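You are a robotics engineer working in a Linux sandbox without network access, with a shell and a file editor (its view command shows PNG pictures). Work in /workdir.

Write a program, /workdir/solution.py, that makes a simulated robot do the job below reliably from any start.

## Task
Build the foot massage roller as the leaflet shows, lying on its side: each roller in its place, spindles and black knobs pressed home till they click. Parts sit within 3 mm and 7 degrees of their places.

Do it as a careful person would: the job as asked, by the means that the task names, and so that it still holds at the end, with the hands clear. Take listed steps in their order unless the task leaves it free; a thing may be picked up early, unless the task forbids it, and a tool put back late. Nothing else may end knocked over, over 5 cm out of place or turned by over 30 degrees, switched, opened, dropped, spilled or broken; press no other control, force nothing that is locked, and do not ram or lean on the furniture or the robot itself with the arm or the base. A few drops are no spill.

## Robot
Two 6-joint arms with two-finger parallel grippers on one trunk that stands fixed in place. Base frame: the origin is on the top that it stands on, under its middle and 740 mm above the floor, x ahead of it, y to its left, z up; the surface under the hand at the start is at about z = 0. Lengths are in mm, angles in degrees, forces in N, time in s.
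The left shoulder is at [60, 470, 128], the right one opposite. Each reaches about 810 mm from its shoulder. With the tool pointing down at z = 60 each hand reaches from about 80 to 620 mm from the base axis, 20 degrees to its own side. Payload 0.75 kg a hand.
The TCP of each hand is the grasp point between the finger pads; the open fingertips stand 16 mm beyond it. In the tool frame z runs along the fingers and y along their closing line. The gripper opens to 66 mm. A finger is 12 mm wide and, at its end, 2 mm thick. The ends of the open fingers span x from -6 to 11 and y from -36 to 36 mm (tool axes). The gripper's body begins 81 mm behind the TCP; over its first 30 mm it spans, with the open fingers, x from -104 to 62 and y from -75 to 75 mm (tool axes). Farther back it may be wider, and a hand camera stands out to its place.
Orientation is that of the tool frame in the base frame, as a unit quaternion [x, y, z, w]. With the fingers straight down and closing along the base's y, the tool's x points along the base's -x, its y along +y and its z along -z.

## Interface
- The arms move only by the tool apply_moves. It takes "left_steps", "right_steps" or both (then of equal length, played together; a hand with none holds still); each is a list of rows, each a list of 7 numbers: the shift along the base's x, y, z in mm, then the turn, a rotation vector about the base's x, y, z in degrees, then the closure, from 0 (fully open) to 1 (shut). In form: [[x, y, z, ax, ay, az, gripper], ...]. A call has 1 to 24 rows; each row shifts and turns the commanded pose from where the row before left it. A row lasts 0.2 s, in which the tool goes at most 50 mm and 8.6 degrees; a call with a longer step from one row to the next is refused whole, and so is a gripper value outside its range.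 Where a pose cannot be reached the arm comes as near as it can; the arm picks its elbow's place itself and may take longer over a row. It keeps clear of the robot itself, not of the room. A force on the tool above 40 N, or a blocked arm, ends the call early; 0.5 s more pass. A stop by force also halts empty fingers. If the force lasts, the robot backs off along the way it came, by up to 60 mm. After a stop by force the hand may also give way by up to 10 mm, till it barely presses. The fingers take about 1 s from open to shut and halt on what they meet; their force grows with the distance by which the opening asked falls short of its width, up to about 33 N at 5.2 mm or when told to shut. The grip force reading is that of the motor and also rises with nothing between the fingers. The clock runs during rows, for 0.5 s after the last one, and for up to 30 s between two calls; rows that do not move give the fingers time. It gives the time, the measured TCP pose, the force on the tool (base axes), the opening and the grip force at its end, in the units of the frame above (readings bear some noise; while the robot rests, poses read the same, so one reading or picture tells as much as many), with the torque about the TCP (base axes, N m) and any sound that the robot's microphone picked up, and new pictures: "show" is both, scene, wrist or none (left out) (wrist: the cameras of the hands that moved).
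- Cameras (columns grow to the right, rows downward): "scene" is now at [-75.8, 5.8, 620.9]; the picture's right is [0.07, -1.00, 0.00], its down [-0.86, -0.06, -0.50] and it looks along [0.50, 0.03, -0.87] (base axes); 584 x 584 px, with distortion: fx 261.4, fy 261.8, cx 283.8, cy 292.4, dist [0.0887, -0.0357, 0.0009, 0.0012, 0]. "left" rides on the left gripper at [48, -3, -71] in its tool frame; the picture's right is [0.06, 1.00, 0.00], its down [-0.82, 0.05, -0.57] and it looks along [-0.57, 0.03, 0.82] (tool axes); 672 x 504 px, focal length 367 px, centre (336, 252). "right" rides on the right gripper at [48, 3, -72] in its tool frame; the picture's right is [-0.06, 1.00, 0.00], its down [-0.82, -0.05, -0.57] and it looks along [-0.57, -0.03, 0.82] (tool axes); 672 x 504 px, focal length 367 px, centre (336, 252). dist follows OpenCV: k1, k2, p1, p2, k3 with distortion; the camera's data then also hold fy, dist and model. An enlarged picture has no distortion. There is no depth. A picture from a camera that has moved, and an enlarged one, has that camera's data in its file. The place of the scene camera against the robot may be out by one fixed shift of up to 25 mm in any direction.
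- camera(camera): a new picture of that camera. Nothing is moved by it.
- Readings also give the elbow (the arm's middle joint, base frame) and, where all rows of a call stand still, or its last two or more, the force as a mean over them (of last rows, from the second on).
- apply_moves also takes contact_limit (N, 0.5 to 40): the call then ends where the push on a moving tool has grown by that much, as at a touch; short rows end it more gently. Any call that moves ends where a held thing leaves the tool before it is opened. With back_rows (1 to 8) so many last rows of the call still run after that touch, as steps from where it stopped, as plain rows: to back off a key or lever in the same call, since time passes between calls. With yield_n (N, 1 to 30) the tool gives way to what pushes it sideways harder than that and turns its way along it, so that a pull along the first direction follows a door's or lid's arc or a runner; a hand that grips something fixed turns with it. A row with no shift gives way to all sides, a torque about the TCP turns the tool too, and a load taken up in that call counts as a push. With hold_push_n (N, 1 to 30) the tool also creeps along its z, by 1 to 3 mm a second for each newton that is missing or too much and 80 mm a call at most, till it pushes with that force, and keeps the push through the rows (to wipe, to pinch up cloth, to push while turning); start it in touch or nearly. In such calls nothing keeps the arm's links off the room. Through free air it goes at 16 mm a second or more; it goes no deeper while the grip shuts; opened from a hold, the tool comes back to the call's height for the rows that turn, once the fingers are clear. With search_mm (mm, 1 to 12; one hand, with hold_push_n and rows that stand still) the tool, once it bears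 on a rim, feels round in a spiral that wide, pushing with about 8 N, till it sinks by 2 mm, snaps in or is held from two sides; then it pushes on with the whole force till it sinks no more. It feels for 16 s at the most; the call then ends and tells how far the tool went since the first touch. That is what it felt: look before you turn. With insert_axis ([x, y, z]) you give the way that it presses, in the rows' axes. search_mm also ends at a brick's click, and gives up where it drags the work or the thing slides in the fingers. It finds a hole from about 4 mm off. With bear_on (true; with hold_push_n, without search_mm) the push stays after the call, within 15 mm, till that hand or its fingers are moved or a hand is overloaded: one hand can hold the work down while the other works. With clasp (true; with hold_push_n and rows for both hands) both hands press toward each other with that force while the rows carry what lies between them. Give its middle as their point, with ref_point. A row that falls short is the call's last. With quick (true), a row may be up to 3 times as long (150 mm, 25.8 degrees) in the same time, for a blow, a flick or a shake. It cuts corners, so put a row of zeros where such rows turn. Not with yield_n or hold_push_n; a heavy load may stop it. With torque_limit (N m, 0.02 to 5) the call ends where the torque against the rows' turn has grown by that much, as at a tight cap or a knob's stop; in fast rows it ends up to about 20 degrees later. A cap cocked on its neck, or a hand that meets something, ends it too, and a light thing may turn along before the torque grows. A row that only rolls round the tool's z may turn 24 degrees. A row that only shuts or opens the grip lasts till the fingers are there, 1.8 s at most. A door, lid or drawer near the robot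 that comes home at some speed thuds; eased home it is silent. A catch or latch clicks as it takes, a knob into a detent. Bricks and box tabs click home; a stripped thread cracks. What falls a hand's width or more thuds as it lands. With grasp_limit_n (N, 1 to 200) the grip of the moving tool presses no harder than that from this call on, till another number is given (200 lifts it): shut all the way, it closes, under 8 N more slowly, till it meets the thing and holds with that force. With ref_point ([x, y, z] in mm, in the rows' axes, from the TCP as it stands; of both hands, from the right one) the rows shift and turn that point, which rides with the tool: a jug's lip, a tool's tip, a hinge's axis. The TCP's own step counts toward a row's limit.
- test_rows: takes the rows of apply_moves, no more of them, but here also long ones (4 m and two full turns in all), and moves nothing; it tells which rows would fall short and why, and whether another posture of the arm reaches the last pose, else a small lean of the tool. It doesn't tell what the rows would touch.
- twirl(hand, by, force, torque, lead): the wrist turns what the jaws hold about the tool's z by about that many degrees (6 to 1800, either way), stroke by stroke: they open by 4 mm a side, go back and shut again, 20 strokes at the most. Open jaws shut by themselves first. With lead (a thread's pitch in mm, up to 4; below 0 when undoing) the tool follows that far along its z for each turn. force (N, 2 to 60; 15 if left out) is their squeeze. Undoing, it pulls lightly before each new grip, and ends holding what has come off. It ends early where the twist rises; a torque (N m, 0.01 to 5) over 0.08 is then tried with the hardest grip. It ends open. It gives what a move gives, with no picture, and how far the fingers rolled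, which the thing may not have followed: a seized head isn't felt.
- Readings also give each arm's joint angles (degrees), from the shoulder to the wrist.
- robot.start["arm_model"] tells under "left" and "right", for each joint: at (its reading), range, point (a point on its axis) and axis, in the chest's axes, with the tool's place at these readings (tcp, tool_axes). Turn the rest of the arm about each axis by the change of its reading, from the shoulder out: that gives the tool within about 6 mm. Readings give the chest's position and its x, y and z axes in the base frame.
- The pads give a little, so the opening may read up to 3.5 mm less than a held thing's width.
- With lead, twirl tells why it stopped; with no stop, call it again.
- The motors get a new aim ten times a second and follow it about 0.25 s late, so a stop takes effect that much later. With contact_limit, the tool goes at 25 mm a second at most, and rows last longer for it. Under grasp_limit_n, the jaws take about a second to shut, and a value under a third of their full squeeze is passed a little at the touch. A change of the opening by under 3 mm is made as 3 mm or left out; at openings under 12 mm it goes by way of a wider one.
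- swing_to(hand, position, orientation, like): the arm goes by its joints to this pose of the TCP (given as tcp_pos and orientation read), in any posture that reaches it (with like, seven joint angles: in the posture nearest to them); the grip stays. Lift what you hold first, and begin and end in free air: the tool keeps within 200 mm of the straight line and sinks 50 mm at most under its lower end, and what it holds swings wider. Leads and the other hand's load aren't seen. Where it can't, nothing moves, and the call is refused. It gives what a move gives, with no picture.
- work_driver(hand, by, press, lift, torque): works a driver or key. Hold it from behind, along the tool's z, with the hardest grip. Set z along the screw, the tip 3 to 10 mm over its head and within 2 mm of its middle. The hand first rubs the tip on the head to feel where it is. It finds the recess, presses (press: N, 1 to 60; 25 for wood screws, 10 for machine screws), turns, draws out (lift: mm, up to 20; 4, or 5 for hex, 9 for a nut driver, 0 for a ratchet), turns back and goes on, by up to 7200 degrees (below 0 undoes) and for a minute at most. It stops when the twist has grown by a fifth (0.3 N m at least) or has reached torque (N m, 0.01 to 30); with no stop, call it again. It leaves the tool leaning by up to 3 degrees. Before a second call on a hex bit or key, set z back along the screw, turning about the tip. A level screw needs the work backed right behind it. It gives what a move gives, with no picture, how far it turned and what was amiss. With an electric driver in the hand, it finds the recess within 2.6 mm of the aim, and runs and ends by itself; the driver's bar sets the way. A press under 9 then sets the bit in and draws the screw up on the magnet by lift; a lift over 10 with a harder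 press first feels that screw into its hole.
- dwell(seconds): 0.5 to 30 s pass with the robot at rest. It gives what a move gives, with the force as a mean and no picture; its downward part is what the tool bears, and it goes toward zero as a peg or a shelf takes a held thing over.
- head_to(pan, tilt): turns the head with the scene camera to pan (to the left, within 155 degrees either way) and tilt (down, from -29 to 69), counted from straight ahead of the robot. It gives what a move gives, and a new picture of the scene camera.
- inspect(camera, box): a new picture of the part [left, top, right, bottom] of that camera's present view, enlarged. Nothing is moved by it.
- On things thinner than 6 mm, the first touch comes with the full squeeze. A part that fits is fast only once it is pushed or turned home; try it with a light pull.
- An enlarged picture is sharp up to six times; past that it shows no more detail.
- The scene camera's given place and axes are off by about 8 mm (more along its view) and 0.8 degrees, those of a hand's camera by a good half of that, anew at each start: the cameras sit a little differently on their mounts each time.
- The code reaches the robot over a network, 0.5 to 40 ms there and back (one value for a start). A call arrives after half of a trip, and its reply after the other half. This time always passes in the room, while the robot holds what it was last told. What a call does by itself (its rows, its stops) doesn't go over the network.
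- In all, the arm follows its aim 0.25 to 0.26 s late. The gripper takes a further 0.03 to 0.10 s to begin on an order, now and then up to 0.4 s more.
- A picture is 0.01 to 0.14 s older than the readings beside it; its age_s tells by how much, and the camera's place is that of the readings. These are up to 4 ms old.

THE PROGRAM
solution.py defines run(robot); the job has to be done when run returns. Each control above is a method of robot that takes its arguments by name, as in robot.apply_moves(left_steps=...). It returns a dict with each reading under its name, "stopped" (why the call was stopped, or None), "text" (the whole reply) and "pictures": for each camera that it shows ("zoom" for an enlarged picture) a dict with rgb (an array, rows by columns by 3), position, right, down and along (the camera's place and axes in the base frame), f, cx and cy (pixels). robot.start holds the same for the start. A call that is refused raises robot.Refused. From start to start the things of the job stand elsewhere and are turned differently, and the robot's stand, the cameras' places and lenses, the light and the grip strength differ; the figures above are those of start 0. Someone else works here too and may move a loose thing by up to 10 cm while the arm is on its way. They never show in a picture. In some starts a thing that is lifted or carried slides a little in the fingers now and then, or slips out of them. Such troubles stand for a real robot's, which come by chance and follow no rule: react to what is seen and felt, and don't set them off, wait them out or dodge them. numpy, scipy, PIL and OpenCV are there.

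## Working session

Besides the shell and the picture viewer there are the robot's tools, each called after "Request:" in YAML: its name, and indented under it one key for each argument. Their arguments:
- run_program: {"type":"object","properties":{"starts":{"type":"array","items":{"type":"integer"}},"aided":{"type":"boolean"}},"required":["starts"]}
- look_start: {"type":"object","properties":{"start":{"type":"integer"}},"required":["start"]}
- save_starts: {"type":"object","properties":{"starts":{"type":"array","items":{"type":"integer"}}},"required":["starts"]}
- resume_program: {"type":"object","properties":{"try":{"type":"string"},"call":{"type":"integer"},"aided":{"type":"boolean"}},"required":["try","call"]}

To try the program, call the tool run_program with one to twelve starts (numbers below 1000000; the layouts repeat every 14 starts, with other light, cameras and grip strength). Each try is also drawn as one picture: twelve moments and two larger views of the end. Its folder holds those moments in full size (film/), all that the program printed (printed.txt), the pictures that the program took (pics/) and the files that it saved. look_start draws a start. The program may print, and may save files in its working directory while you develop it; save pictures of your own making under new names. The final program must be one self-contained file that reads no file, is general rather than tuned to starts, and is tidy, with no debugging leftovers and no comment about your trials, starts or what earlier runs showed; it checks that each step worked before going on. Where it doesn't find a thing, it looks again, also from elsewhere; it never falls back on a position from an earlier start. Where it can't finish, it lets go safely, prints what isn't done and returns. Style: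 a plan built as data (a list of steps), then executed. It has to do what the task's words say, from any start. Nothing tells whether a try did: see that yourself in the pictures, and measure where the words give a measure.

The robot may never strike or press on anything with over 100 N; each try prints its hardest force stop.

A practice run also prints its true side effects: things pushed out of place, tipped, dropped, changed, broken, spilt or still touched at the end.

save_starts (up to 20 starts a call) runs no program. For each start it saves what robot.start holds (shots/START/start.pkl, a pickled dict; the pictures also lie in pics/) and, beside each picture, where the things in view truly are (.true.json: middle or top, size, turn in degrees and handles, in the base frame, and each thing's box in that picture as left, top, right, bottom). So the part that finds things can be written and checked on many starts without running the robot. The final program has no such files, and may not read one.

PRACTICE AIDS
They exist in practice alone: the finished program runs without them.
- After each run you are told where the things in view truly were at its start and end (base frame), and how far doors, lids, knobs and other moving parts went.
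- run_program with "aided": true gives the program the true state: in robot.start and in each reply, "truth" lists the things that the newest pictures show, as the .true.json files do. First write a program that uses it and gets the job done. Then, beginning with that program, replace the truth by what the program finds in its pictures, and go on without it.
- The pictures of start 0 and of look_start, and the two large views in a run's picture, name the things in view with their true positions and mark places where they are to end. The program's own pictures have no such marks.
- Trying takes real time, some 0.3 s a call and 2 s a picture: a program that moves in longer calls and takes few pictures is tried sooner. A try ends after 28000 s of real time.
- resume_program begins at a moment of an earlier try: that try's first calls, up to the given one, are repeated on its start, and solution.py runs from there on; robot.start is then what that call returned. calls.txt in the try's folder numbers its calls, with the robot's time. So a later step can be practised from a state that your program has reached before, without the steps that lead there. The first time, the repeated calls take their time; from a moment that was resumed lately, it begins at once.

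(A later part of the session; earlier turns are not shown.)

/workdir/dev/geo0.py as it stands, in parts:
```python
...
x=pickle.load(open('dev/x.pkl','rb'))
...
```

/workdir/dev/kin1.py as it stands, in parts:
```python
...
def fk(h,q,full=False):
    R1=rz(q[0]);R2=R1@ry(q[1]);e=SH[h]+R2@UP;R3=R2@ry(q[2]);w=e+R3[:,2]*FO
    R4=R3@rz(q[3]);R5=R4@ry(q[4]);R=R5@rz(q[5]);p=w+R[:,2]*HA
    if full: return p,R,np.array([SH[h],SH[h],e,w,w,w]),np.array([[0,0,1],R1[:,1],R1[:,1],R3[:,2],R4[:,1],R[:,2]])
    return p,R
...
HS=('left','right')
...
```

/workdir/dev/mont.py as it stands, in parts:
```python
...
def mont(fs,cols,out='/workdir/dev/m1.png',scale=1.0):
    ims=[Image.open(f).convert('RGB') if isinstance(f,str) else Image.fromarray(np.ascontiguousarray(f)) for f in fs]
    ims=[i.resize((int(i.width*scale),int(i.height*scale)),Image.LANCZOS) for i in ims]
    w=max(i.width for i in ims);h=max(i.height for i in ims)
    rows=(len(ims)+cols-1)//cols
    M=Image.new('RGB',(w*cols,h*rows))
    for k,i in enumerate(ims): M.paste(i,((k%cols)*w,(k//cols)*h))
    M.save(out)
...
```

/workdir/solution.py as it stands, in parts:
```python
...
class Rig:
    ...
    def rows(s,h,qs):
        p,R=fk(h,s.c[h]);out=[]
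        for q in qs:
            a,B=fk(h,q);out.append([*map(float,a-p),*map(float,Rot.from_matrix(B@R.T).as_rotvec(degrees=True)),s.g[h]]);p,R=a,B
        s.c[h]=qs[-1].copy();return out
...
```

```bash
cd /workdir && cat dev/ba0.py dev/ba2.py dev/geo0.py dev/mont.py dev/plot.py && cat solution.py | head -150
```

```text
import sys,pickle; sys.path.insert(0,'/workdir/dev')
from kin1 import *
from mont import mont
import cv2
def camT(p): return np.array(p['position']),Rot.from_matrix(np.c_[p['right'],p['down'],p['along']]).as_matrix()
def proj(p,X,T=None):
    o,R=T or camT(p); x=(np.atleast_2d(X)-o)@R
    u=x[:,:2]/x[:,2:]
    if 'dist' in p:
        k1,k2,p1,p2,k3=p['dist'];r2=(u**2).sum(1);a,b=u.T
        k=1+k1*r2+k2*r2**2+k3*r2**3
        u=np.c_[a*k+2*p1*a*b+p2*(r2+2*a*a),b*k+p1*(r2+2*b*b)+2*p2*a*b]
    return u*[p['f'],p.get('fy',p['f'])]+[p['cx'],p['cy']],x[:,2]
def marks(things):
    L=[]
    for t in things:
        c=np.array(t['centre'],float);c[2]=t['foot_top_z'][1]
        if 'cheek' in t['name']:
            R=rz(np.radians(t['yaw']))
            for x,y in((-69,3),(-23,8),(23,8),(69,3)): L.append(c+R@[x,y,0])
        elif 'roller' in t['name']: L.append(c)
    return np.array(L)
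def back(p,u,z,T=None):
    o,R=T or camT(p); d=R@np.r_[(np.asarray(u)-[p['cx'],p['cy']])/p['f'],1]
    return o+d*(z-o[2])/d[2]
def rect(p,c,half,res,T=None):
    n=int(half/res);a=np.arange(-n,n+1)*res
    X=np.stack(np.meshgrid(a,a),-1).reshape(-1,2)+c[:2]
    u,z=proj(p,np.c_[X,np.full(len(X),c[2])],T)
    u=u.reshape(2*n+1,2*n+1,2).astype(np.float32)-0.5
    return cv2.remap(p['rgb'].astype(np.float32),u[...,0],u[...,1],cv2.INTER_LINEAR,borderValue=(np.nan,)*3),a
def hole(p,c,r,search,T=None):
    res=0.25
    im,a=rect(p,c,search+r+4,res,T)
    g=np.log(np.nan_to_num(im[...,0],nan=0)+8)
    k=np.arange(-int((r+2.5)/res),int((r+2.5)/res)+1)*res;rr=np.hypot(*np.meshgrid(k,k))
    ang=np.arctan2(*np.meshgrid(k,k));S=[]
    for s in range(6):
        sec=((ang+np.pi)/(2*np.pi)*6).astype(int)%6==s
        o=((rr>r+0.7)&(rr<r+2.5)&sec)*1.;i=((rr<r-0.5)&(rr>r-2.5)&sec)*1.
        S.append(cv2.filter2D(g,-1,(o/o.sum()-i/i.sum()).astype(np.float32)))
    S=np.min(S,0);S[np.hypot(*np.meshgrid(a,a))>search]=-9
    y,x=np.unravel_index(S.argmax(),S.shape);sc=S.max()
    c=c+[a[x],a[y],0]
    th=np.linspace(0,2*np.pi,48,endpoint=False);d=np.c_[np.cos(th),np.sin(th),0*th];rs=np.arange(r-2,r+2,0.05)
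    img=p['rgb'][...,0].astype(np.float32)
    for it in range(3):
        X=(c+d[:,None]*rs[None,:,None]).reshape(-1,3);u=proj(p,X,T)[0].reshape(48,-1,2).astype(np.float32)-0.5
        if u.min()<1 or u[...,0].max()>img.shape[1]-2 or u[...,1].max()>img.shape[0]-2: return None
        pr=cv2.remap(img,u[...,0],u[...,1],cv2.INTER_CUBIC)
        gr=np.maximum(np.gradient(cv2.GaussianBlur(pr,(0,1),5),axis=1),0)**3
        e=(gr*rs).sum(1)/(gr.sum(1)+1e-9)
        A=np.c_[d[:,:2],np.ones(48)];w=np.ones(48)
        for _ in range(5):
            x=np.linalg.lstsq(A*w[:,None],e*w,rcond=None)[0];w=1/np.sqrt(1+((A@x-e)/0.15)**2)
        c=c+[x[0],x[1],0]
    return c,sc,x[2],np.std(A@x-e)
import sys,glob; sys.path.insert(0,'/workdir/dev')
from ba0 import *
from scipy.optimize import least_squares
def marks(things):
    L=[]
    for t in things:
        c=np.array(t['centre'],float);c[2]=t['foot_top_z'][1]
        if 'cheek' in t['name']:
            R=rz(np.radians(t['yaw']))
            for x,y in((-75,3.5),(-25,8.5),(25,8.5),(75,3.5)): L.append(c+R@[x,y,0])
        elif 'roller' in t['name']: L.append(c-[0,0,0.7])
    return np.array(L)
def grav(h,q):
    p,R,P,A=fk(h,q,True)
    pts=[(0.5*(P[1]+P[2]),0.8,1),(0.5*(P[2]+P[3]),0.75,2),(P[3]+R[:,2]*75,0.75,5)]
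    return np.array([sum(A[j]@np.cross((x-P[j])/1000,[0,0,-9.81*m]) for x,m,l in pts if l>=j) for j in range(6)])
for f in sorted(glob.glob('runs/010_*/log.pkl')):
    log,pics=pickle.load(open(f,'rb'));L=marks(pics[0]['truth']);O={};mount={};G={}
    for k in range(8,26):
        P=pics[k];p=P['pic'];o,R=T=camT(p);h=P['cam']
        a,B=fk(h,P['q'][h]);mount[h]=(B.T@(o-a),B.T@R) if h not in mount else mount[h];G[k]=grav(h,P['q'][h])
        for it,search in enumerate((16,4)):
            u,z=proj(p,L,T);found=[]
            for i in range(len(L)):
                d=L[i]-T[0]
                if z[i]<30 or u[i].min()<0 or u[i,0]>672 or u[i,1]>504 or -d[2]/np.linalg.norm(d)<0.55: continue
                r=hole(p,L[i],5.8 if i>3 else 5.3,search,T)
                if r and r[1]>0.15 and r[3]<0.4: found.append((i,proj(p,r[0],T)[0][0]))
            if len(found)<2: break
            def TT(x): return o+x[:3],Rot.from_rotvec(x[3:]).as_matrix()@R
            g=lambda x: np.r_[(proj(p,L[[a[0] for a in found]],TT(x))[0]-[a[1] for a in found]).ravel()/2,x[:3]/10,x[3:]/0.03]
            T=TT(least_squares(g,np.zeros(6),loss='soft_l1').x)
        if len(found)>1: O[k]=(np.array([a[0] for a in found]),np.array([a[1] for a in found]))
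    def res(x,det=False):
        X=L+np.c_[x[36:].reshape(-1,2),np.zeros(len(L))];out=[]
        for k in O:
            h=pics[k]['cam'];a=x[:18] if h=='left' else x[18:36]
            p,B=fk(h,pics[k]['q'][h]+np.radians(a[:6]+a[6:12]*G[k]));m,Q=mount[h]
            out.append(proj(pics[k]['pic'],X[O[k][0]],(p+B@(m+a[12:15]),B@Q@Rot.from_rotvec(a[15:18],degrees=True).as_matrix()))[0]-O[k][1])
        if det: return np.concatenate(out)
        pri=np.r_[[2]*6,[.3]*6,[5]*3,[.6]*3]
        return np.r_[np.concatenate(out).ravel()/0.4,x[:18]/pri,x[18:36]/pri,x[36:52]/1.5,x[52:]/0.4]
    x=least_squares(res,np.zeros(36+2*len(L)),loss='soft_l1').x;r=np.abs(res(x,True))
    print(f[10:17],len(O),len(r),'res',np.percentile(r,[50,90,99]))
    for a in(x[:18],x[18:36]): print('  off',a[:6].round(1),'flex',a[7:11],'mount',a[12:18].round(1))
import sys; sys.path.insert(0,'/workdir/dev')
import ba1
from ba0 import *
x=pickle.load(open('dev/x.pkl','rb'))
def cam(P):
    h=P['cam'];a=x[:21] if h=='left' else x[21:42]
    q=P['q'][h]+np.radians(a[:6]+a[6:12]*ba1.grav(h,P['q'][h]))
    p,B=fk(h,q);m,Q=ba1.mount[h]
    return p+B@(m+a[12:15])+a[18:21],B@Q@Rot.from_rotvec(a[15:18],degrees=True).as_matrix()
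X=ba1.L+np.c_[x[42:].reshape(-1,2),np.zeros(len(ba1.L))]
def plane(P,c,e1,e2,h1,h2,res,gridmm=5):
    a=np.arange(-h1,h1,res);b=np.arange(h2,-h2,-res)
    A,B=np.meshgrid(a,b);W=c+A[...,None]*e1+B[...,None]*e2
    u=proj(P['pic'],W.reshape(-1,3),cam(P))[0].reshape(*A.shape,2).astype(np.float32)-0.5
    im=cv2.remap(P['pic']['rgb'],u[...,0],u[...,1],cv2.INTER_CUBIC)
    im=(255*(im/255)**0.7).astype(np.uint8)
    for gx in np.arange(-200,201,gridmm):
        for gy in np.arange(-200,201,gridmm):
            cv2.circle(im,(int(round((gx+h1)/res)),int(round((h2-gy)/res))),2 if gx%(2*gridmm)==0 and gy%(2*gridmm)==0 else 1,(255,255,0) if gx and gy else (255,0,255),-1)
    return im
import sys
from PIL import Image
import numpy as np
def mont(fs,cols,out='/workdir/dev/m1.png',scale=1.0):
    ims=[Image.open(f).convert('RGB') if isinstance(f,str) else Image.fromarray(np.ascontiguousarray(f)) for f in fs]
    ims=[i.resize((int(i.width*scale),int(i.height*scale)),Image.LANCZOS) for i in ims]
    w=max(i.width for i in ims);h=max(i.height for i in ims)
    rows=(len(ims)+cols-1)//cols
    M=Image.new('RGB',(w*cols,h*rows))
    for k,i in enumerate(ims): M.paste(i,((k%cols)*w,(k//cols)*h))
    M.save(out)
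if __name__=='__main__':
    mont(sys.argv[3:],int(sys.argv[1]),scale=float(sys.argv[2]))
import numpy as np, cv2
COL=[(0,0,220),(0,150,0),(220,0,0),(0,150,200),(200,0,200),(150,150,0),(0,0,0)]
def panel(series,title='',W=420,H=260):
    im=np.full((H,W,3),255,np.uint8)
    X=np.concatenate([np.asarray(s[0],float) for s in series]);Y=np.concatenate([np.asarray(s[1],float) for s in series])
    x0,x1,y0,y1=np.nanmin(X),np.nanmax(X)+1e-9,np.nanmin(Y),np.nanmax(Y)+1e-9
    f=lambda x,y:(int(45+(x-x0)/(x1-x0)*(W-55)),int(H-20-(y-y0)/(y1-y0)*(H-40)))
    for t in np.linspace(0,1,5):
        y=y0+t*(y1-y0);cv2.line(im,f(x0,y),f(x1,y),(225,)*3);cv2.putText(im,f'{y:.3g}',(0,f(x0,y)[1]+3),0,0.38,(0,0,0))
        x=x0+t*(x1-x0);cv2.line(im,f(x,y0),f(x,y1),(225,)*3);cv2.putText(im,f'{x:.3g}',(f(x,y0)[0]-15,H-5),0,0.38,(0,0,0))
    for i,s in enumerate(series):
        P=[f(x,y) for x,y in zip(s[0],s[1]) if np.isfinite(x+y)]
        for p in P: cv2.circle(im,p,2,COL[i%7],-1)
        if len(s)>2:
            for a,b in zip(P,P[1:]): cv2.line(im,a,b,COL[i%7],1,cv2.LINE_AA)
    cv2.putText(im,title,(50,12),0,0.45,(0,0,0));return im
def grid(ps,cols,out='/workdir/dev/m1.png'):
    ps=list(ps)
    while len(ps)%cols: ps.append(ps[0]*0)
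    cv2.imwrite(out,np.vstack([np.hstack(ps[i:i+cols]) for i in range(0,len(ps),cols)]))
import numpy as np, pickle
from scipy.spatial.transform import Rotation as Rot
np.set_printoptions(precision=2,suppress=True,linewidth=200)
def rz(a):
    c,s=np.cos(a),np.sin(a); return np.array([[c,-s,0],[s,c,0],[0,0,1.]])
def ry(a):
    c,s=np.cos(a),np.sin(a); return np.array([[c,0,s],[0,1.,0],[-s,0,c]])
SH={'left':np.array([60,470,127.9]),'right':np.array([60,-470,127.9])}
SG={'left':np.array([-1,1,1,-1,1,-1.]),'right':np.ones(6)}
UP=np.array([59.55,0,300.]);FO=300.;HA=199.8
def fk(h,q,full=False):
    R1=rz(q[0]);R2=R1@ry(q[1]);e=SH[h]+R2@UP;R3=R2@ry(q[2]);w=e+R3[:,2]*FO
    R4=R3@rz(q[3]);R5=R4@ry(q[4]);R=R5@rz(q[5]);p=w+R[:,2]*HA
    if full: return p,R,np.array([SH[h],SH[h],e,w,w,w]),np.array([[0,0,1],R1[:,1],R1[:,1],R3[:,2],R4[:,1],R[:,2]])
    return p,R
def jac(h,q):
    p,R,P,A=fk(h,q,True); return np.vstack([np.cross(A,p-P).T,A.T])
def ik(h,p,R):
    w=p-R[:,2]*HA-SH[h];q1=np.arctan2(w[1],w[0]);r=np.hypot(w[0],w[1]);D=np.hypot(r,w[2]);L=np.linalg.norm(UP);b=np.arctan2(UP[0],UP[2])
    c=(D*D-L*L-FO*FO)/(2*L*FO)
    if abs(c)>1: return None
    e=np.arccos(c);q3=e+b;q2=np.arctan2(r,w[2])-np.arctan2(FO*np.sin(e),L+FO*np.cos(e))-b
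    M=(rz(q1)@ry(q2+q3)).T@R
    q5=np.arccos(np.clip(M[2,2],-1,1));q4=np.arctan2(M[1,2],M[0,2]);q6=np.arctan2(M[2,1],-M[2,0])
    return np.array([q1,q2,q3,q4,q5,q6])
def toolR(az,tilt=0):
    return rz(np.radians(az))@ry(np.radians(180-tilt))
def readq(h,r):
    q0=np.radians(np.array(r[h+'_joint angles'])[[0,1,3,4,5,6]])*SG[h]
    p=np.array(r[h+'_tcp_pos']);Rm=Rot.from_quat(r[h+'_orientation']).as_matrix();el=np.array(r[h+'_elbow'])
    a,R,P,A=fk(h,q0,True);J=jac(h,q0)
    Je=np.zeros((3,6));Je[:,:2]=np.cross(A[:2],P[2]-P[:2]).T
    sq=np.radians(0.03);sp=0.06;sr=np.radians(0.04)
    M=np.vstack([np.eye(6)/sq,J[:3]/sp,J[3:]/sr,Je/0.1])
    e=np.r_[np.zeros(6),(p-a)/sp,Rot.from_matrix(Rm@R.T).as_rotvec()/sr,(el-P[2])/0.1]
    return q0+np.linalg.lstsq(M,e,rcond=None)[0]
HS=('left','right')
class Rig:
    def __init__(s,robot):
        s.r=robot; s.last=robot.start
        s.q={h:readq(h,robot.start) for h in HS}; s.c={h:s.q[h].copy() for h in HS}
        s.g={'left':0,'right':0}; s.log=[]; s.pics=[]
        for h in HS: SH[h][2]=robot.start['chest position'][2]
    def rows(s,h,qs):
        p,R=fk(h,s.c[h]);out=[]
        for q in qs:
            a,B=fk(h,q);out.append([*map(float,a-p),*map(float,Rot.from_matrix(B@R.T).as_rotvec(degrees=True)),s.g[h]]);p,R=a,B
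        s.c[h]=qs[-1].copy();return out
    def play(s,paths,tag='',**kw):
        rows={h:s.rows(h,qs) for h,qs in paths.items()}
        n=len(next(iter(rows.values())))
        for i in range(0,n,24):
            r=s.r.apply_moves(**{h+'_steps':v[i:i+24] for h,v in rows.items()},**kw)
            if r['stopped']: print('STOP',r['stopped'])
        s.take(r,tag);return r
    def take(s,r,tag=''):
        s.last=r;s.q={h:readq(h,r) for h in HS}
        s.log.append(dict(tag=tag,c={h:s.c[h].copy() for h in HS},q=dict(s.q),r={k:v for k,v in r.items() if k not in('pictures','text')}))
    def line(s,h,p,R,n=None,step=40):
        a,B=fk(h,s.c[h]);w=Rot.from_matrix(R@B.T).as_rotvec();p=np.array(p,float)
        n=n or int(max(1,np.ceil(np.linalg.norm(p-a)/step),np.ceil(np.degrees(np.linalg.norm(w))/8)))
        return [ik(h,a+(p-a)*i/n,Rot.from_rotvec(w*i/n).as_matrix()@B) for i in range(1,n+1)]
    def go(s,h,p,R=None,**kw):
        if R is None: R=fk(h,s.c[h])[1]
        return s.play({h:s.line(h,p,R)},**kw)
    def pic(s,c,box=None):
        r=s.r.camera(camera=c) if box is None else s.r.inspect(camera=c,box=box)
        p=r['pictures'][c if box is None else 'zoom']
        s.pics.append(dict(cam=c,box=box,pic=p,q=dict(s.q),c={h:s.c[h].copy() for h in HS},gap={h:s.last[h+'_finger_gap'] for h in HS},truth=r.get('truth')))
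        return p
    def save(s):
        pickle.dump((s.log,s.pics),open('log.pkl','wb'))
import cv2
def run(robot):
    g=Rig(robot)
    g.go('right',[300,-450,260],toolR(5)); g.go('left',[300,450,260],toolR(-5))
    back=robot.start['truth'][0]['yaw']>0 or abs(robot.start['truth'][0]['yaw'])>170
    def box(P,X,s):
        x=np.array([P['right'],P['down'],P['along']])@(np.array(X)-P['position'])
        u=cv2.projectPoints(x[None],np.zeros(3),np.zeros(3),np.array([[P['f'],0,P['cx']],[0,P['fy'],P['cy']],[0,0,1]]),P['dist'])[0].ravel()
        s=s*P['f']/x[2]/2
        return [int(np.clip(v,0,584)) for v in(u[0]-s,u[1]-s,u[0]+s,u[1]+s)]
    P=robot.head_to(pan=150 if back else 0,tilt=65 if back else 40)['pictures']['scene']
    g.pic('scene',box(P,[-250,0,130] if back else [470,0,130],560))
    robot.head_to(pan=0,tilt=64)
    P=g.pic('scene')
    for x in(300,30):
        for y in(290,0,-290): g.pic('scene',box(P,[x,y,0],370))
    for h,sg in(('left',1),('right',-1)):
        poses=[([200,130,200],-70,0),([190,110,200],-115,0),([190,90,200],-25,0),([190,60,200],-70,12),([170,230,200],-80,0),([170,150,190],-190,0),([180,20,140],-80,15),([180,30,110],-100,0),([200,130,200],-70,0)]
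        for p,az,t in poses:
            g.go(h,[p[0],p[1]*sg,p[2]],toolR(az*sg,t)); g.take(robot.dwell(seconds=0.5)); g.pic(h)
        g.go(h,[300,450*sg,260],toolR(-5*sg))
    g.save()
```

View /workdir/start0/pics/000_scene.png

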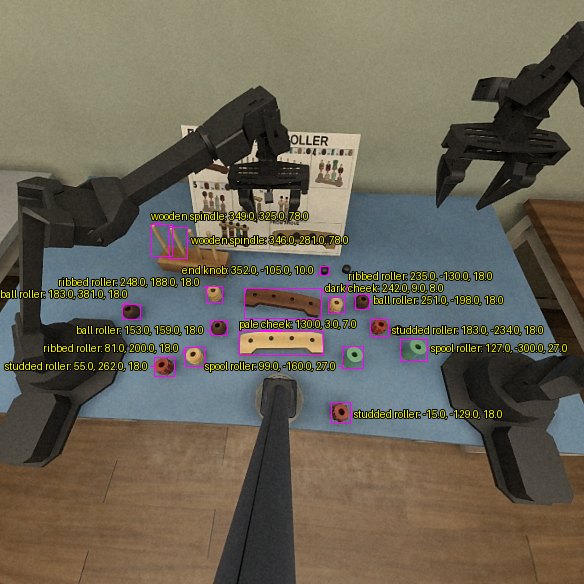

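```bash
cd /workdir && python3 - <<'E'
import sys,pickle; sys.path.insert(0,'dev')
from mont import mont
log,pics=pickle.load(open('runs/010_start14/log.pkl','rb'))
mont([p['pic']['rgb'] for p in pics[0:8]]+[pics[8]['pic']['rgb']],3,scale=0.9)
for t in pics[0]['truth']: print(t)
print(pics[8]['pic'].keys())
E
```

```text
{'name': 'dark cheek', 'centre': [242.0, 9.0, 8.0], 'size': [200.0, 55.0, 16.0], 'yaw': -96.0, 'tilt': 0, 'foot_top_z': [0.0, 16.0]}
{'name': 'pale cheek', 'centre': [130.0, 3.0, 7.0], 'size': [200.0, 55.0, 14.0], 'yaw': -86.0, 'tilt': 0, 'foot_top_z': [0.0, 14.0]}
{'name': 'ball roller', 'centre': [153.0, 160.0, 18.0], 'size': [37.0, 37.0, 36.0], 'yaw': -69.0, 'tilt': 0, 'foot_top_z': [0.0, 36.0]}
{'name': 'ribbed roller', 'centre': [81.0, 200.0, 18.0], 'size': [34.0, 34.0, 36.0], 'yaw': -96.0, 'tilt': 0, 'foot_top_z': [0.0, 36.0]}
{'name': 'ball roller', 'centre': [183.0, 381.0, 18.0], 'size': [37.0, 37.0, 36.0], 'yaw': -92.0, 'tilt': 0, 'foot_top_z': [0.0, 36.0]}
{'name': 'ribbed roller', 'centre': [235.0, -130.0, 18.0], 'size': [34.0, 34.0, 36.0], 'yaw': -108.0, 'tilt': 0, 'foot_top_z': [0.0, 36.0]}
{'name': 'studded roller', 'centre': [55.0, 262.0, 18.0], 'size': [34.0, 34.0, 36.0], 'yaw': -114.0, 'tilt': 0, 'foot_top_z': [0.0, 36.0]}
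{'name': 'ribbed roller', 'centre': [248.0, 189.0, 18.0], 'size': [34.0, 34.0, 36.0], 'yaw': -68.0, 'tilt': 0, 'foot_top_z': [0.0, 36.0]}
{'name': 'spool roller', 'centre': [99.0, -160.0, 27.0], 'size': [34.0, 34.0, 54.0], 'yaw': -112.0, 'tilt': 0, 'foot_top_z': [0.0, 54.0]}
{'name': 'spool roller', 'centre': [127.0, -300.0, 27.0], 'size': [34.0, 34.0, 54.0], 'yaw': -117.0, 'tilt': 0, 'foot_top_z': [0.0, 54.0]}
{'name': 'studded roller', 'centre': [-15.0, -129.0, 18.0], 'size': [34.0, 34.0, 36.0], 'yaw': -88.0, 'tilt': 0, 'foot_top_z': [0.0, 36.0]}
{'name': 'ball roller', 'centre': [251.0, -198.0, 18.0], 'size': [37.0, 37.0, 36.0], 'yaw': -98.0, 'tilt': 0, 'foot_top_z': [0.0, 36.0]}
{'name': 'studded roller', 'centre': [183.0, -234.0, 18.0], 'size': [34.0, 34.0, 36.0], 'yaw': -85.0, 'tilt': 0, 'foot_top_z': [0.0, 36.0]}
{'name': 'wooden spindle', 'centre': [349.0, 325.0, 78.0], 'size': [10.0, 10.0, 144.0], 'yaw': -94.0, 'tilt': 0, 'foot_top_z': [6.0, 150.0]}
{'name': 'end knob', 'centre': [352.0, -104.0, 10.0], 'size': [24.0, 24.0, 19.0], 'yaw': -111.0, 'tilt': 0, 'foot_top_z': [0.0, 19.0]}
{'name': 'wooden spindle', 'centre': [346.0, 281.0, 78.0], 'size': [10.0, 10.0, 144.0], 'yaw': -94.0, 'tilt': 0, 'foot_top_z': [6.0, 150.0]}
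dict_keys(['position', 'right', 'down', 'along', 'f', 'cx', 'cy', 'age_s', 'rgb'])
```

View /workdir/dev/m1.png

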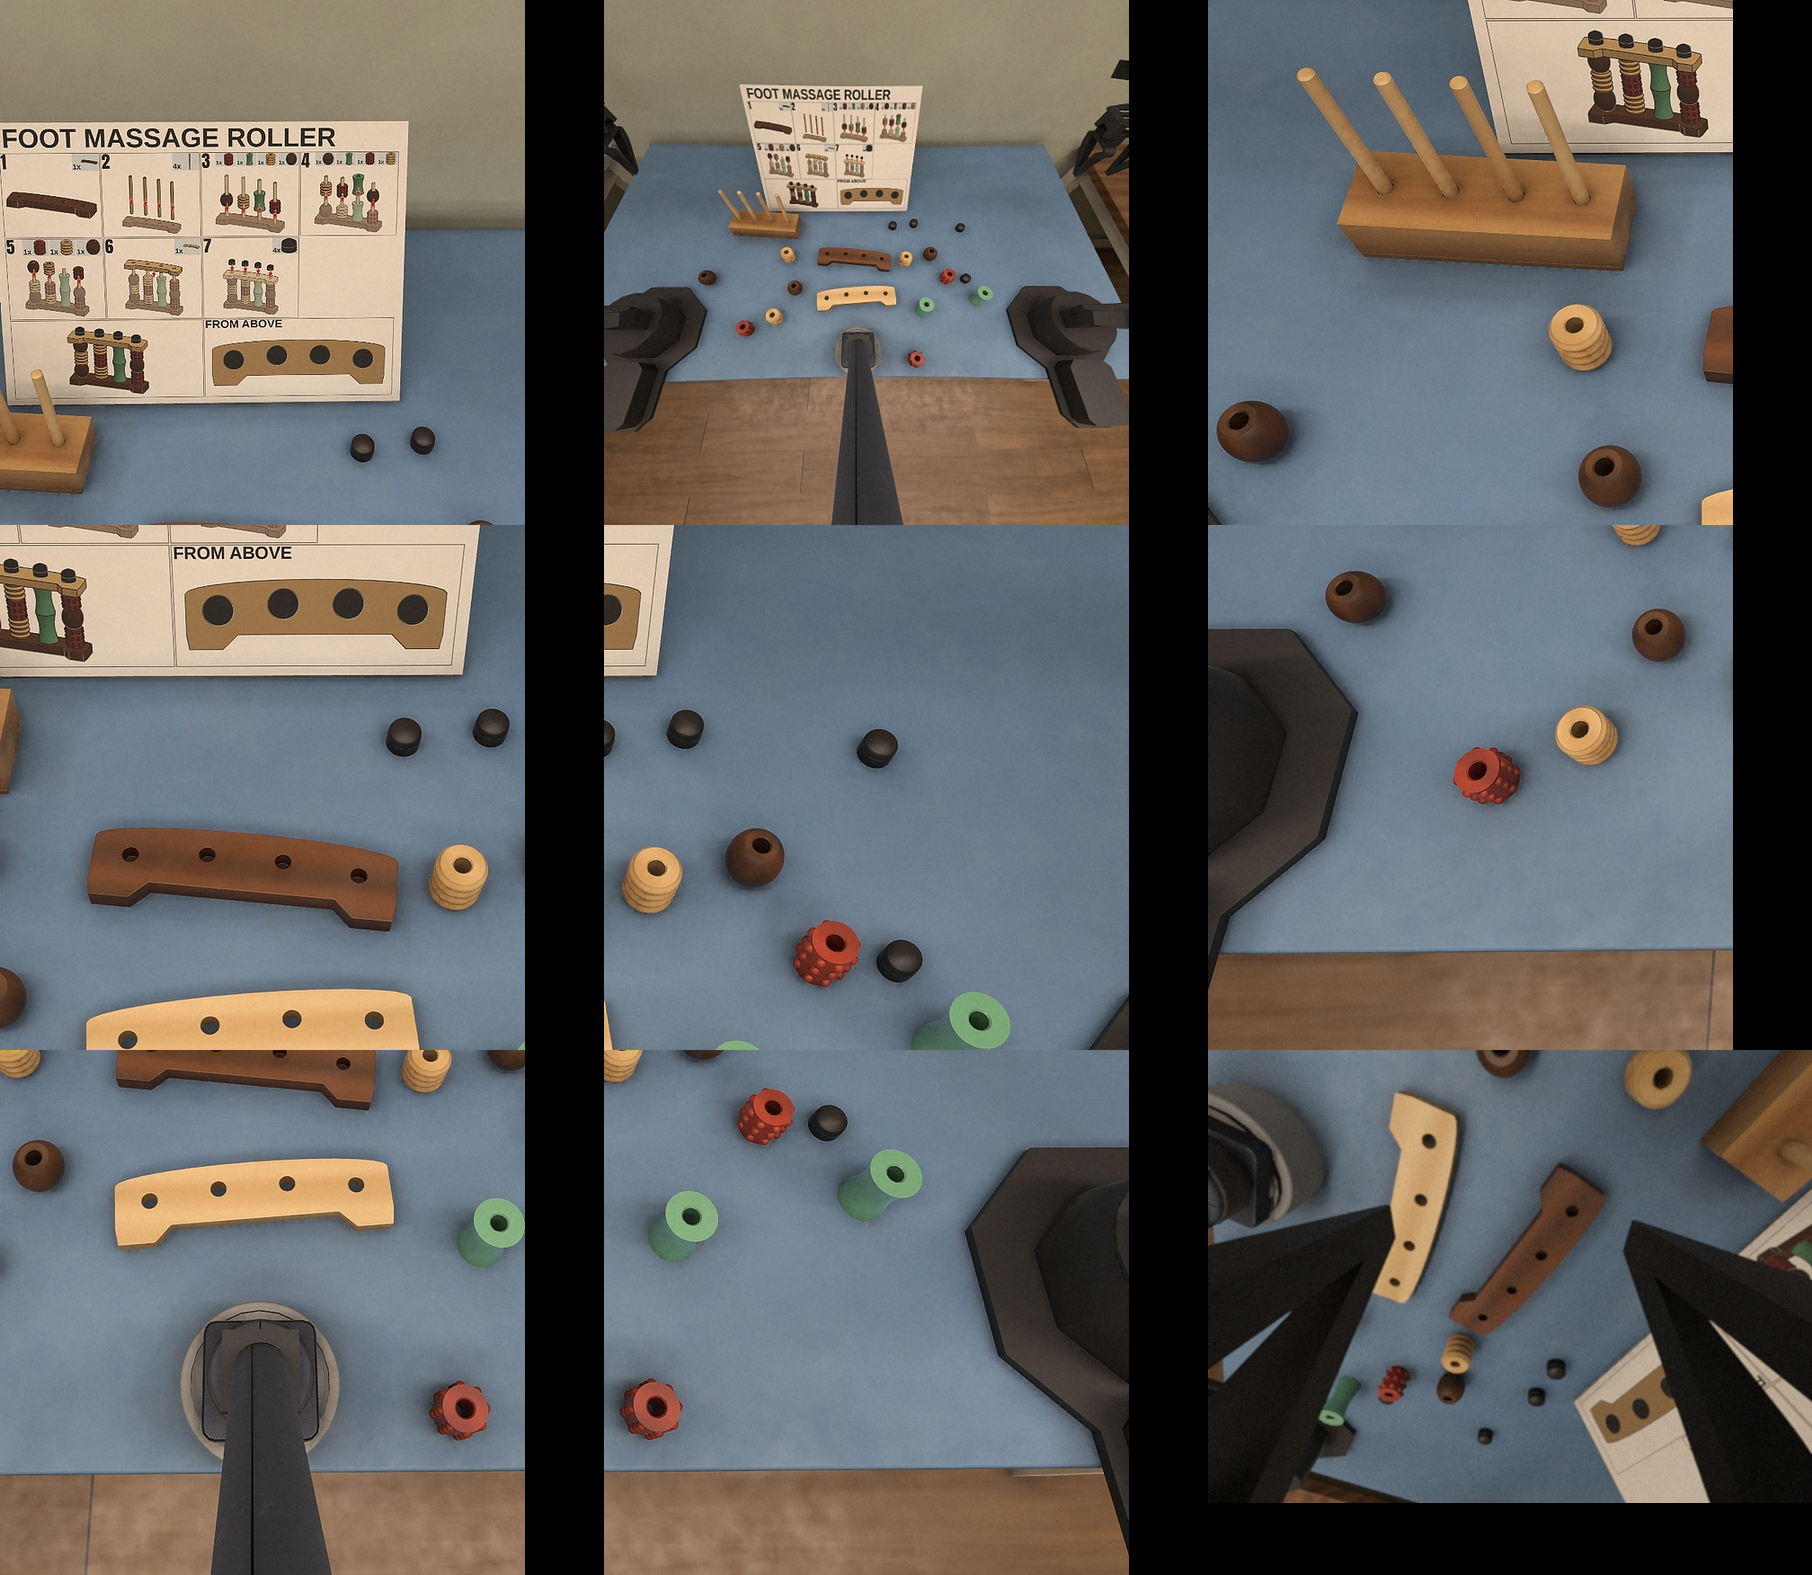

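```bash
cd /workdir && cat dev/ba1.py && python3 - <<'E'
import sys,pickle,json; sys.path.insert(0,'dev')
import numpy as np
np.set_printoptions(precision=2,suppress=True,linewidth=200)
from geo0 import *
print(x[:21]);print(x[21:42]);print(X)
s=pickle.load(open('shots/5/start.pkl','rb'))
import glob
for t in json.load(open(glob.glob('shots/5/pics/*scene*.true.json')[0]))['things'] : print(t['name'],t['centre'],t['yaw'])
print(s['left_tcp_pos'],s['right_tcp_pos'])
print(ba1.mount)
E
ls runs
```

```text
import sys; sys.path.insert(0,'/workdir/dev')
from ba0 import *
from scipy.optimize import least_squares
log,pics=pickle.load(open('runs/006_start5/log.pkl','rb'))
L,obs=pickle.load(open('dev/obs.pkl','rb'))
mount={}
for h in HS:
    M=[]
    for P in pics:
        if P['cam']==h:
            o,R=camT(P['pic']);p,B=fk(h,P['q'][h]);M.append(np.r_[B.T@(o-p),Rot.from_matrix(B.T@R).as_rotvec(degrees=True)])
    M=np.array(M);print(h,M.mean(0),M.std(0));mount[h]=(M.mean(0)[:3],Rot.from_rotvec(M.mean(0)[3:],degrees=True).as_matrix())
def grav(h,q):
    p,R,P,A=fk(h,q,True)
    pts=[(0.5*(P[1]+P[2]),0.8,1),(0.5*(P[2]+P[3]),0.75,2),(P[3]+R[:,2]*75,0.75,5)]
    return np.array([sum(A[j]@np.cross((x-P[j])/1000,[0,0,-9.81*m]) for x,m,l in pts if l>=j) for j in range(6)])
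ks=sorted({o[0] for o in obs})
G={k:grav(pics[k]['cam'],pics[k]['q'][pics[k]['cam']]) for k in ks}
O={k:(np.array([o[1] for o in obs if o[0]==k]),np.array([o[2] for o in obs if o[0]==k])) for k in ks}
def cam(k,x):
    h=pics[k]['cam'];a=x[:21] if h=='left' else x[21:42]
    q=pics[k]['q'][h]+np.radians(a[:6]+a[6:12]*G[k])
    p,B=fk(h,q);m,Q=mount[h]
    return p+B@(m+a[12:15])+a[18:21],B@Q@Rot.from_rotvec(a[15:18],degrees=True).as_matrix()
def res(x,detail=False):
    X=L+np.c_[x[42:].reshape(-1,2),np.zeros(len(L))];out=[]
    for k in ks: out.append((proj(pics[k]['pic'],X[O[k][0]],cam(k,x))[0]-O[k][1]))
    if detail: return out
    pri=np.r_[[2]*6,[1]*6,[4]*3,[.6]*3,[1]*3]
    return np.r_[np.concatenate(out).ravel()/0.5,x[:21]/pri,x[21:42]/pri,x[42:58]/3,x[58:]/0.4]
if __name__=='__main__':
    x=least_squares(res,np.zeros(42+2*len(L)),loss='soft_l1').x
    for a in(x[:21],x[21:42]): print('off',a[:6],'flex',a[6:12],'mount',a[12:18],'base',a[18:])
    X=L+np.c_[x[42:].reshape(-1,2),np.zeros(len(L))];print(X[:8],np.linalg.norm(np.diff(X[:8],axis=0),axis=1))
    for k,r in zip(ks,res(x,True)):
        h=pics[k]['cam']
        print(k,pics[k].get('tag',''),len(r),np.median(r,0),r.std(0),np.degrees(pics[k]['q'][h]).round(1) if 'tag' not in pics[k] else '')
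    pickle.dump(x,open('dev/x.pkl','wb'))
left [ 47.12  -2.46 -71.67 -28.11 -26.44  83.55] [0.36 0.25 0.17 0.03 0.03 0.03]
right [ 47.71   2.52 -71.15 -26.88 -28.51  90.18] [0.16 0.26 0.16 0.04 0.03 0.03]
[ 0.08  0.27  0.14  0.02 -0.47  0.04  0.   -0.02 -0.12 -0.31  0.04  0.   -4.5   0.73  7.7  -0.11 -0.02 -0.02 -3.13  0.1   0.25]
[ 0.2   0.35 -0.01 -0.5  -0.19 -1.04 -0.   -0.   -0.03 -0.08 -0.31 -0.    1.    1.14 -7.15  0.32 -0.06 -0.18 -0.09  0.   -0.19]
[[ 213.93   68.44   16.  ]
 [ 228.29   20.22   16.  ]
 [ 237.74  -28.9    16.  ]
 [ 242.22  -78.93   16.  ]
 [ 101.61    0.27   14.  ]
 [ 109.19  -49.38   14.  ]
 [ 111.81  -99.4    14.  ]
 [ 109.39 -149.6    14.  ]
 [ 196.03  311.97   36.  ]
 [  42.83  124.31   36.  ]
 [ 194.09  213.65   36.  ]
 [ 194.14 -162.88   36.  ]
 [  20.97  246.04   36.  ]
 [ 126.08  187.49   36.  ]
 [  29.04 -110.77   54.  ]
 [ 222.04 -355.02   54.  ]
 [  56.86 -228.77   36.  ]
 [ 186.66 -238.03   36.  ]
 [ 205.43 -296.19   36.  ]]
dark cheek [225.0, -6.0, 8.0] -79.0
pale cheek [102.0, -75.0, 7.0] -87.0
ball roller [196.0, 312.0, 18.0] -117.0
ribbed roller [43.0, 124.0, 18.0] -71.0
ball roller [194.0, 214.0, 18.0] -95.0
ribbed roller [194.0, -163.0, 18.0] -81.0
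studded roller [21.0, 246.0, 18.0] -104.0
ribbed roller [126.0, 188.0, 18.0] -75.0
spool roller [29.0, -111.0, 27.0] -79.0
spool roller [222.0, -355.0, 27.0] -114.0
studded roller [57.0, -229.0, 18.0] -99.0
ball roller [187.0, -238.0, 18.0] -80.0
studded roller [205.0, -296.0, 18.0] -72.0
wooden spindle [330.0, 307.0, 78.0] -105.0
end knob [253.0, -191.0, 10.0] -76.0
wooden spindle [318.0, 265.0, 78.0] -105.0
[395.2, 469.6, 237.6] [402.3, -400.9, 244.7]
{'left': (array([ 47.12,  -2.46, -71.67]), array([[ 0.06, -0.82, -0.57],
       [ 1.  ,  0.05,  0.04],
       [ 0.  , -0.58,  0.82]])), 'right': (array([ 47.71,   2.52, -71.15]), array([[-0.06, -0.82, -0.57],
       [ 1.  , -0.05, -0.03],
       [-0.  , -0.57,  0.82]]))}
002_start5
003_start5
004_start12
004_start5
005_start5
006_start5
007_start5
008_start5
009_start5
010_start14
010_start15
010_start16
010_start17
010_start18
010_start20
010_start21
010_start22
010_start24
010_start25
010_start26
010_start27
```

```bash
cd /workdir && cat > dev/fr1.py <<'E'
import sys,glob; sys.path.insert(0,'/workdir/dev')
from kin1 import *
def grav(h,q):
    p,R,P,A=fk(h,q,True)
    pts=[(0.5*(P[1]+P[2]),0.8,1),(0.5*(P[2]+P[3]),0.75,2),(P[3]+R[:,2]*75,0.75,5)]
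    return np.array([sum(A[j]@np.cross((x-P[j])/1000,[0,0,-9.81*m]) for x,m,l in pts if l>=j) for j in range(6)])
for f in sorted(glob.glob('runs/010_*/log.pkl'))[:6]+glob.glob('runs/00[45]*/log.pkl'):
    log,pics=pickle.load(open(f,'rb'))
    for h in HS:
        D=[];S=[];G=[]
        for a,b in zip(log,log[1:]):
            dq=np.degrees(b['c'][h]-a['c'][h])
            if np.abs(dq).max()<1e-6: continue
            D.append(np.degrees(b['c'][h]-b['q'][h]));S.append(np.where(np.abs(dq)>2,np.sign(dq),0));G.append(grav(h,b['q'][h]))
        D,S,G=map(np.array,(D,S,G))
        if len(D)<5: continue
        out=[]
        for j in range(6):
            m=S[:,j]!=0
            if m.sum()<4: out.append('   -   ');continue
            A=np.c_[S[m,j],np.ones(m.sum())];x=np.linalg.lstsq(A,D[m,j],rcond=None)[0]
            out.append('%.2f %+.2f (%.2f)'%(*x,np.std(A@x-D[m,j])))
        print(f[5:16],h[0],len(D),' | '.join(out))
E
python3 dev/fr1.py
```

```text
010_start14 l 11 0.07 -0.78 (0.35) | 0.39 -0.32 (0.54) | 0.48 +1.06 (0.67) |    -    | -0.14 -1.58 (0.23) | 0.41 -0.81 (0.55)
010_start14 r 10 0.28 +0.28 (0.16) | 0.31 -0.13 (0.49) | 0.41 -0.20 (0.59) |    -    | 0.07 -0.12 (0.19) | 0.31 +0.25 (0.27)
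010_start15 l 11 0.03 -0.76 (0.47) | 0.43 -0.20 (0.64) | 0.61 +0.81 (0.98) |    -    | 0.07 -1.39 (0.48) | 0.28 -0.66 (0.49)
010_start15 r 10 0.11 +0.29 (0.27) | 0.34 -0.18 (0.42) | 0.52 -0.38 (0.53) |    -    | -0.16 +0.06 (0.20) | 0.30 +0.12 (0.18)
010_start16 l 11 -0.03 -0.92 (0.25) | 0.26 -0.00 (0.62) | 0.42 +0.86 (0.85) |    -    | -0.11 -1.30 (0.14) | 0.34 -0.78 (0.40)
010_start16 r 10 0.24 +0.19 (0.08) | 0.25 -0.12 (0.55) | 0.31 -0.48 (0.64) |    -    | 0.00 +0.19 (0.24) | 0.33 +0.09 (0.21)
010_start17 l 11 0.07 -0.75 (0.25) | 0.45 -0.03 (0.64) | 0.68 +0.95 (0.81) |    -    | -0.10 -1.39 (0.21) | 0.39 -0.81 (0.40)
010_start17 r 10 0.07 +0.47 (0.16) | 0.30 -0.10 (0.57) | 0.40 -0.29 (0.68) |    -    | 0.05 -0.19 (0.37) | 0.44 +0.37 (0.33)
010_start18 l 11 0.35 -0.19 (0.14) | 0.20 -0.08 (0.56) | 0.41 -0.51 (0.60) |    -    | 0.06 +0.19 (0.24) | 0.30 -0.04 (0.34)
010_start18 r 10 0.29 +0.28 (0.25) | 0.25 -0.07 (0.56) | 0.39 -0.29 (0.69) |    -    | -0.02 +0.32 (0.34) | 0.30 +0.14 (0.33)
010_start20 l 11 0.08 -0.69 (0.23) | 0.25 -0.06 (0.60) | 0.37 +0.64 (0.79) |    -    | 0.05 -0.97 (0.21) | 0.26 -0.63 (0.43)
010_start20 r 10 0.34 +0.32 (0.13) | 0.21 -0.21 (0.53) | 0.32 -0.43 (0.67) |    -    | 0.01 +0.20 (0.24) | 0.24 +0.23 (0.23)
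004_start12 l 156 0.28 -0.29 (0.09) | 0.45 +0.51 (0.42) | 0.48 -0.20 (0.10) | 0.24 +0.10 (0.12) | 0.12 -0.18 (0.28) | 0.33 -0.20 (0.19)
004_start12 r 157 0.27 +0.19 (0.11) | 0.58 +0.00 (0.25) | 0.42 -0.42 (0.20) | 0.21 -0.34 (0.12) | 0.21 +0.08 (0.20) | 0.37 +0.28 (0.20)
004_start5/ l 156 0.29 -0.11 (0.14) | 0.39 +0.35 (0.39) | 0.40 -0.13 (0.25) | 0.19 +0.09 (0.11) | 0.14 -0.23 (0.32) | 0.39 -0.13 (0.22)
004_start5/ r 157 0.32 +0.21 (0.21) | 0.59 +0.36 (0.40) | 0.56 -0.02 (0.16) | 0.21 -0.31 (0.12) | 0.22 -0.14 (0.27) | 0.27 +0.40 (0.22)
005_start5/ l 310    -    |    -    |    -    |    -    |    -    |    -   
005_start5/ r 311    -    |    -    |    -    |    -    |    -    |    -   
```

```bash
cd /workdir && mkdir -p dev/exp && cat > dev/exp/base.py <<'E'
import numpy as np, pickle, itertools, cv2
from scipy.spatial.transform import Rotation as Rot
np.set_printoptions(precision=2,suppress=True,linewidth=200)
D=np.pi/180
def rz(a):
    c,s=np.cos(a),np.sin(a); return np.array([[c,-s,0],[s,c,0],[0,0,1.]])
def ry(a):
    c,s=np.cos(a),np.sin(a); return np.array([[c,0,s],[0,1.,0],[-s,0,c]])
SH={'left':np.array([60,470,127.9]),'right':np.array([60,-470,127.9])}
SG={'left':np.array([-1,1,1,-1,1,-1.]),'right':np.ones(6)}
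UP=np.array([59.55,0,300.]);FO=300.;HA=199.8
def fk(h,q,full=False):
    R1=rz(q[0]);R2=R1@ry(q[1]);e=SH[h]+R2@UP;R3=R2@ry(q[2]);w=e+R3[:,2]*FO
    R4=R3@rz(q[3]);R5=R4@ry(q[4]);R=R5@rz(q[5]);p=w+R[:,2]*HA
    if full: return p,R,np.array([SH[h],SH[h],e,w,w,w]),np.array([[0,0,1],R1[:,1],R1[:,1],R3[:,2],R4[:,1],R[:,2]])
    return p,R
def jac(h,q,tip=np.zeros(3)):
    p,R,P,A=fk(h,q,True); return np.vstack([np.cross(A,p+R@tip-P).T,A.T])
def ik(h,p,R):
    w=p-R[:,2]*HA-SH[h];q1=np.arctan2(w[1],w[0]);r=np.hypot(w[0],w[1]);Dd=np.hypot(r,w[2]);L=np.linalg.norm(UP);b=np.arctan2(UP[0],UP[2])
    c=(Dd*Dd-L*L-FO*FO)/(2*L*FO)
    if abs(c)>1: return None
    e=np.arccos(c);q3=e+b;q2=np.arctan2(r,w[2])-np.arctan2(FO*np.sin(e),L+FO*np.cos(e))-b
    M=(rz(q1)@ry(q2+q3)).T@R
    q5=np.arccos(np.clip(M[2,2],-1,1));q4=np.arctan2(M[1,2],M[0,2]);q6=np.arctan2(M[2,1],-M[2,0])
    return np.array([q1,q2,q3,q4,q5,q6])
def toolR(az,tilt=0):
    return rz(np.radians(az))@ry(np.radians(180-tilt))
def readq(h,r):
    q0=np.radians(np.array(r[h+'_joint angles'])[[0,1,3,4,5,6]])*SG[h]
    p=np.array(r[h+'_tcp_pos']);Rm=Rot.from_quat(r[h+'_orientation']).as_matrix();el=np.array(r[h+'_elbow'])
    a,R,P,A=fk(h,q0,True);J=jac(h,q0)
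    Je=np.zeros((3,6));Je[:,:2]=np.cross(A[:2],P[2]-P[:2]).T
    sq=np.radians(0.03);sp=0.06;sr=np.radians(0.04)
    M=np.vstack([np.eye(6)/sq,J[:3]/sp,J[3:]/sr,Je/0.1])
    e=np.r_[np.zeros(6),(p-a)/sp,Rot.from_matrix(Rm@R.T).as_rotvec()/sr,(el-P[2])/0.1]
    return q0+np.linalg.lstsq(M,e,rcond=None)[0]
def grav(h,q):
    p,R,P,A=fk(h,q,True)
    pts=[(0.5*(P[1]+P[2]),0.8,1),(0.5*(P[2]+P[3]),0.75,2),(P[3]+R[:,2]*75,0.75,5)]
    return np.array([sum(A[j]@np.cross((x-P[j])/1000,[0,0,-9.81*m]) for x,m,l in pts if l>=j) for j in range(6)])
CAL={'left':np.array([0.08,0.27,0.14,0.02,-0.47,0.04,0,-0.02,-0.12,-0.31,0.04,0,-4.5,0.73,7.7,-0.11,-0.02,-0.02,-3.13,0.1,0.25]),
 'right':np.array([0.2,0.35,-0.01,-0.5,-0.19,-1.04,0,0,-0.03,-0.08,-0.31,0,1.,1.14,-7.15,0.32,-0.06,-0.18,-0.09,0,-0.19])}
BAND=np.array([.28,.45,.43,.22,.13,.33])*D
NOISE=np.array([.08,.12,.1,.08,.12,.1])*D
SUBS=[list(s) for n in range(1,7) for s in itertools.combinations(range(6),n)]
class Arm:
    def __init__(s,robot,h,log):
        s.r=robot;s.h=h;s.q=readq(h,robot.start);s.lag=np.zeros(6);s.g=0;s.a=CAL[h];s.log=log;s.last=robot.start
    def pose(s,q=None):
        q=s.q if q is None else q;a=s.a
        p,R=fk(s.h,q+D*(a[:6]+a[6:12]*grav(s.h,q)));return p+a[18:],R
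    def ik(s,p,R):
        a=s.a;q=ik(s.h,p-a[18:],R);return q-D*(a[:6]+a[6:12]*grav(s.h,q))
    def send(s,aims,tag='',**kw):
        p,R=fk(s.h,s.q+s.lag);rows=[]
        for q in aims:
            a,B=fk(s.h,q);rows.append([*map(float,a-p),*map(float,Rot.from_matrix(B@R.T).as_rotvec(degrees=True)),s.g]);p,R=a,B
        q0=s.q;l0=s.lag
        for i in range(0,len(rows),24):
            r=s.r.apply_moves(**{s.h+'_steps':rows[i:i+24]},**kw)
            if r['stopped']: print('STOP',r['stopped']);break
        s.last=r;s.q=readq(s.h,r);m=s.q-q0
        s.lag=np.where(np.abs(m)>2*D,np.sign(m)*BAND,aims[-1]-s.q)
        if r['stopped']: s.lag*=0
        s.log.append(dict(tag=tag,h=s.h,q0=q0,q=s.q,dc=aims[-1]-q0-l0,l0=l0,lag=s.lag,r={k:v for k,v in r.items() if k!='pictures'}))
        return r
    def go(s,p,R=None,step=30,**kw):
        a,B=s.pose();R=B if R is None else R;p=np.array(p,float);w=Rot.from_matrix(R@B.T).as_rotvec()
        n=int(max(1,np.ceil(np.linalg.norm(p-a)/step),np.ceil(np.linalg.norm(w)/D/6)))
        qs=[s.q]+[s.ik(a+(p-a)*i/n,Rot.from_rotvec(w*i/n).as_matrix()@B) for i in range(1,n+1)]
        lag=s.lag.copy();aims=[]
        for u,v in zip(qs,qs[1:]):
            lag=np.where(np.abs(v-u)>0.1*D,np.sign(v-u)*BAND,lag);aims.append(v+lag)
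        return s.send(aims,**kw)
    def err(s,p,R,tip):
        a,B=s.pose();return np.r_[p-a-B@tip,Rot.from_matrix(R@B.T).as_rotvec()]
    def nudge(s,p,R,tip,tol,tag='nudge',**kw):
        W=1/(np.array(tol)*[1,1,1,D,D,D]);e=s.err(p,R,tip)*W;J=jac(s.h,s.q,tip)*W[:,None];best=(np.inf,)
        for S in SUBS:
            x=np.linalg.solve(J[:,S].T@J[:,S]+np.eye(len(S))/(3*D)**2,J[:,S].T@e)
            rev=np.sign(x)*s.lag[S]<0.3*BAND[S]
            c=((J[:,S]@x-e)**2).sum()+((J[:,S]*NOISE[S]*np.where(rev,1.3,1))**2).sum()*0.5
            if c<best[0]: best=(c,S,x)
        _,S,x=best;d=np.zeros(6);sg=np.sign(x);d[S]=x+sg*np.maximum(0,0.85*BAND[S]-sg*s.lag[S])
        return s.send([s.q+s.lag+d],tag=tag,**kw)
    def settle(s,p,R,tip=np.zeros(3),tol=(.4,.4,1.5,1,1,2),n=15):
        for i in range(n):
            e=s.err(p,R,tip)/[1,1,1,D,D,D]
            if np.all(np.abs(e)<tol): break
            s.nudge(p,R,tip,tol)
        return i,s.err(p,R,tip)/[1,1,1,D,D,D]
    def grip(s,g,**kw):
        s.g=g;return s.send([s.q+s.lag],**kw)
    def state(s,t=''):
        r=s.last;h=s.h;snd=[l for l in r['text'].split('\n') if 'sound' in l.lower() or 'click' in l.lower() or 'thud' in l.lower()]
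        print(t,s.pose()[0],'F',np.array(r[h+'_ft_force']),'gap',r[h+'_finger_gap'],r[h+'_finger_force'],snd)
PICS=[]
def pic(robot,arms,c,box=None):
    r=robot.camera(camera=c) if box is None else robot.inspect(camera=c,box=box)
    p=r['pictures'][c if box is None else 'zoom']
    PICS.append(dict(cam=c,box=box,pic=p,q={a.h:a.q for a in arms},gap={a.h:a.last[a.h+'_finger_gap'] for a in arms},truth=r.get('truth')))
    return p
def box(P,X,s):
    x=np.array([P['right'],P['down'],P['along']])@(np.array(X)-P['position'])
    u=cv2.projectPoints(x[None],np.zeros(3),np.zeros(3),np.array([[P['f'],0,P['cx']],[0,P['fy'],P['cy']],[0,0,1]]),P['dist'])[0].ravel()
    s=s*P['f']/x[2]/2
    return [int(np.clip(v,0,584)) for v in(u[0]-s,u[1]-s,u[0]+s,u[1]+s)]
E
cat > dev/exp/e1.py <<'E'
def run(robot):
    log=[];L=Arm(robot,'left',log);R=Arm(robot,'right',log)
    rng=np.random.default_rng(0)
    for A,sg in((L,1),(R,-1)):
        for k in range(10):
            p=np.array([rng.uniform(190,260),sg*rng.uniform(-20,100),rng.uniform(60,100)]);Rt=toolR(-70*sg+rng.uniform(-25,25));tip=np.array([0,0,100.*(k%2)]);p[2]+=100-tip[2]
            A.go(p-Rt@tip+[0,0,30],Rt);A.go(p-Rt@tip,Rt,step=10)
            e0=A.err(p,Rt,tip)[:3]
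            n,e=A.settle(p,Rt,tip)
            E=[]
            for dz in(3,6,9,12):
                A.nudge(p-[0,0,dz],Rt,tip,(.4,.4,1.5,1,1,2),tag='down');E.append(A.err(p-[0,0,dz],Rt,tip)[:3])
            print(A.h,tip[2],e0.round(1),n,e.round(1),'down',np.hypot(*np.array(E)[:,:2].T).round(1),np.array(E)[:,2].round(1))
        A.go([300,450*sg,260],toolR(-5*sg))
    pickle.dump((log,PICS),open('log.pkl','wb'))
E
cat dev/exp/base.py dev/exp/e1.py > solution.py
```

```text
(no output)
```

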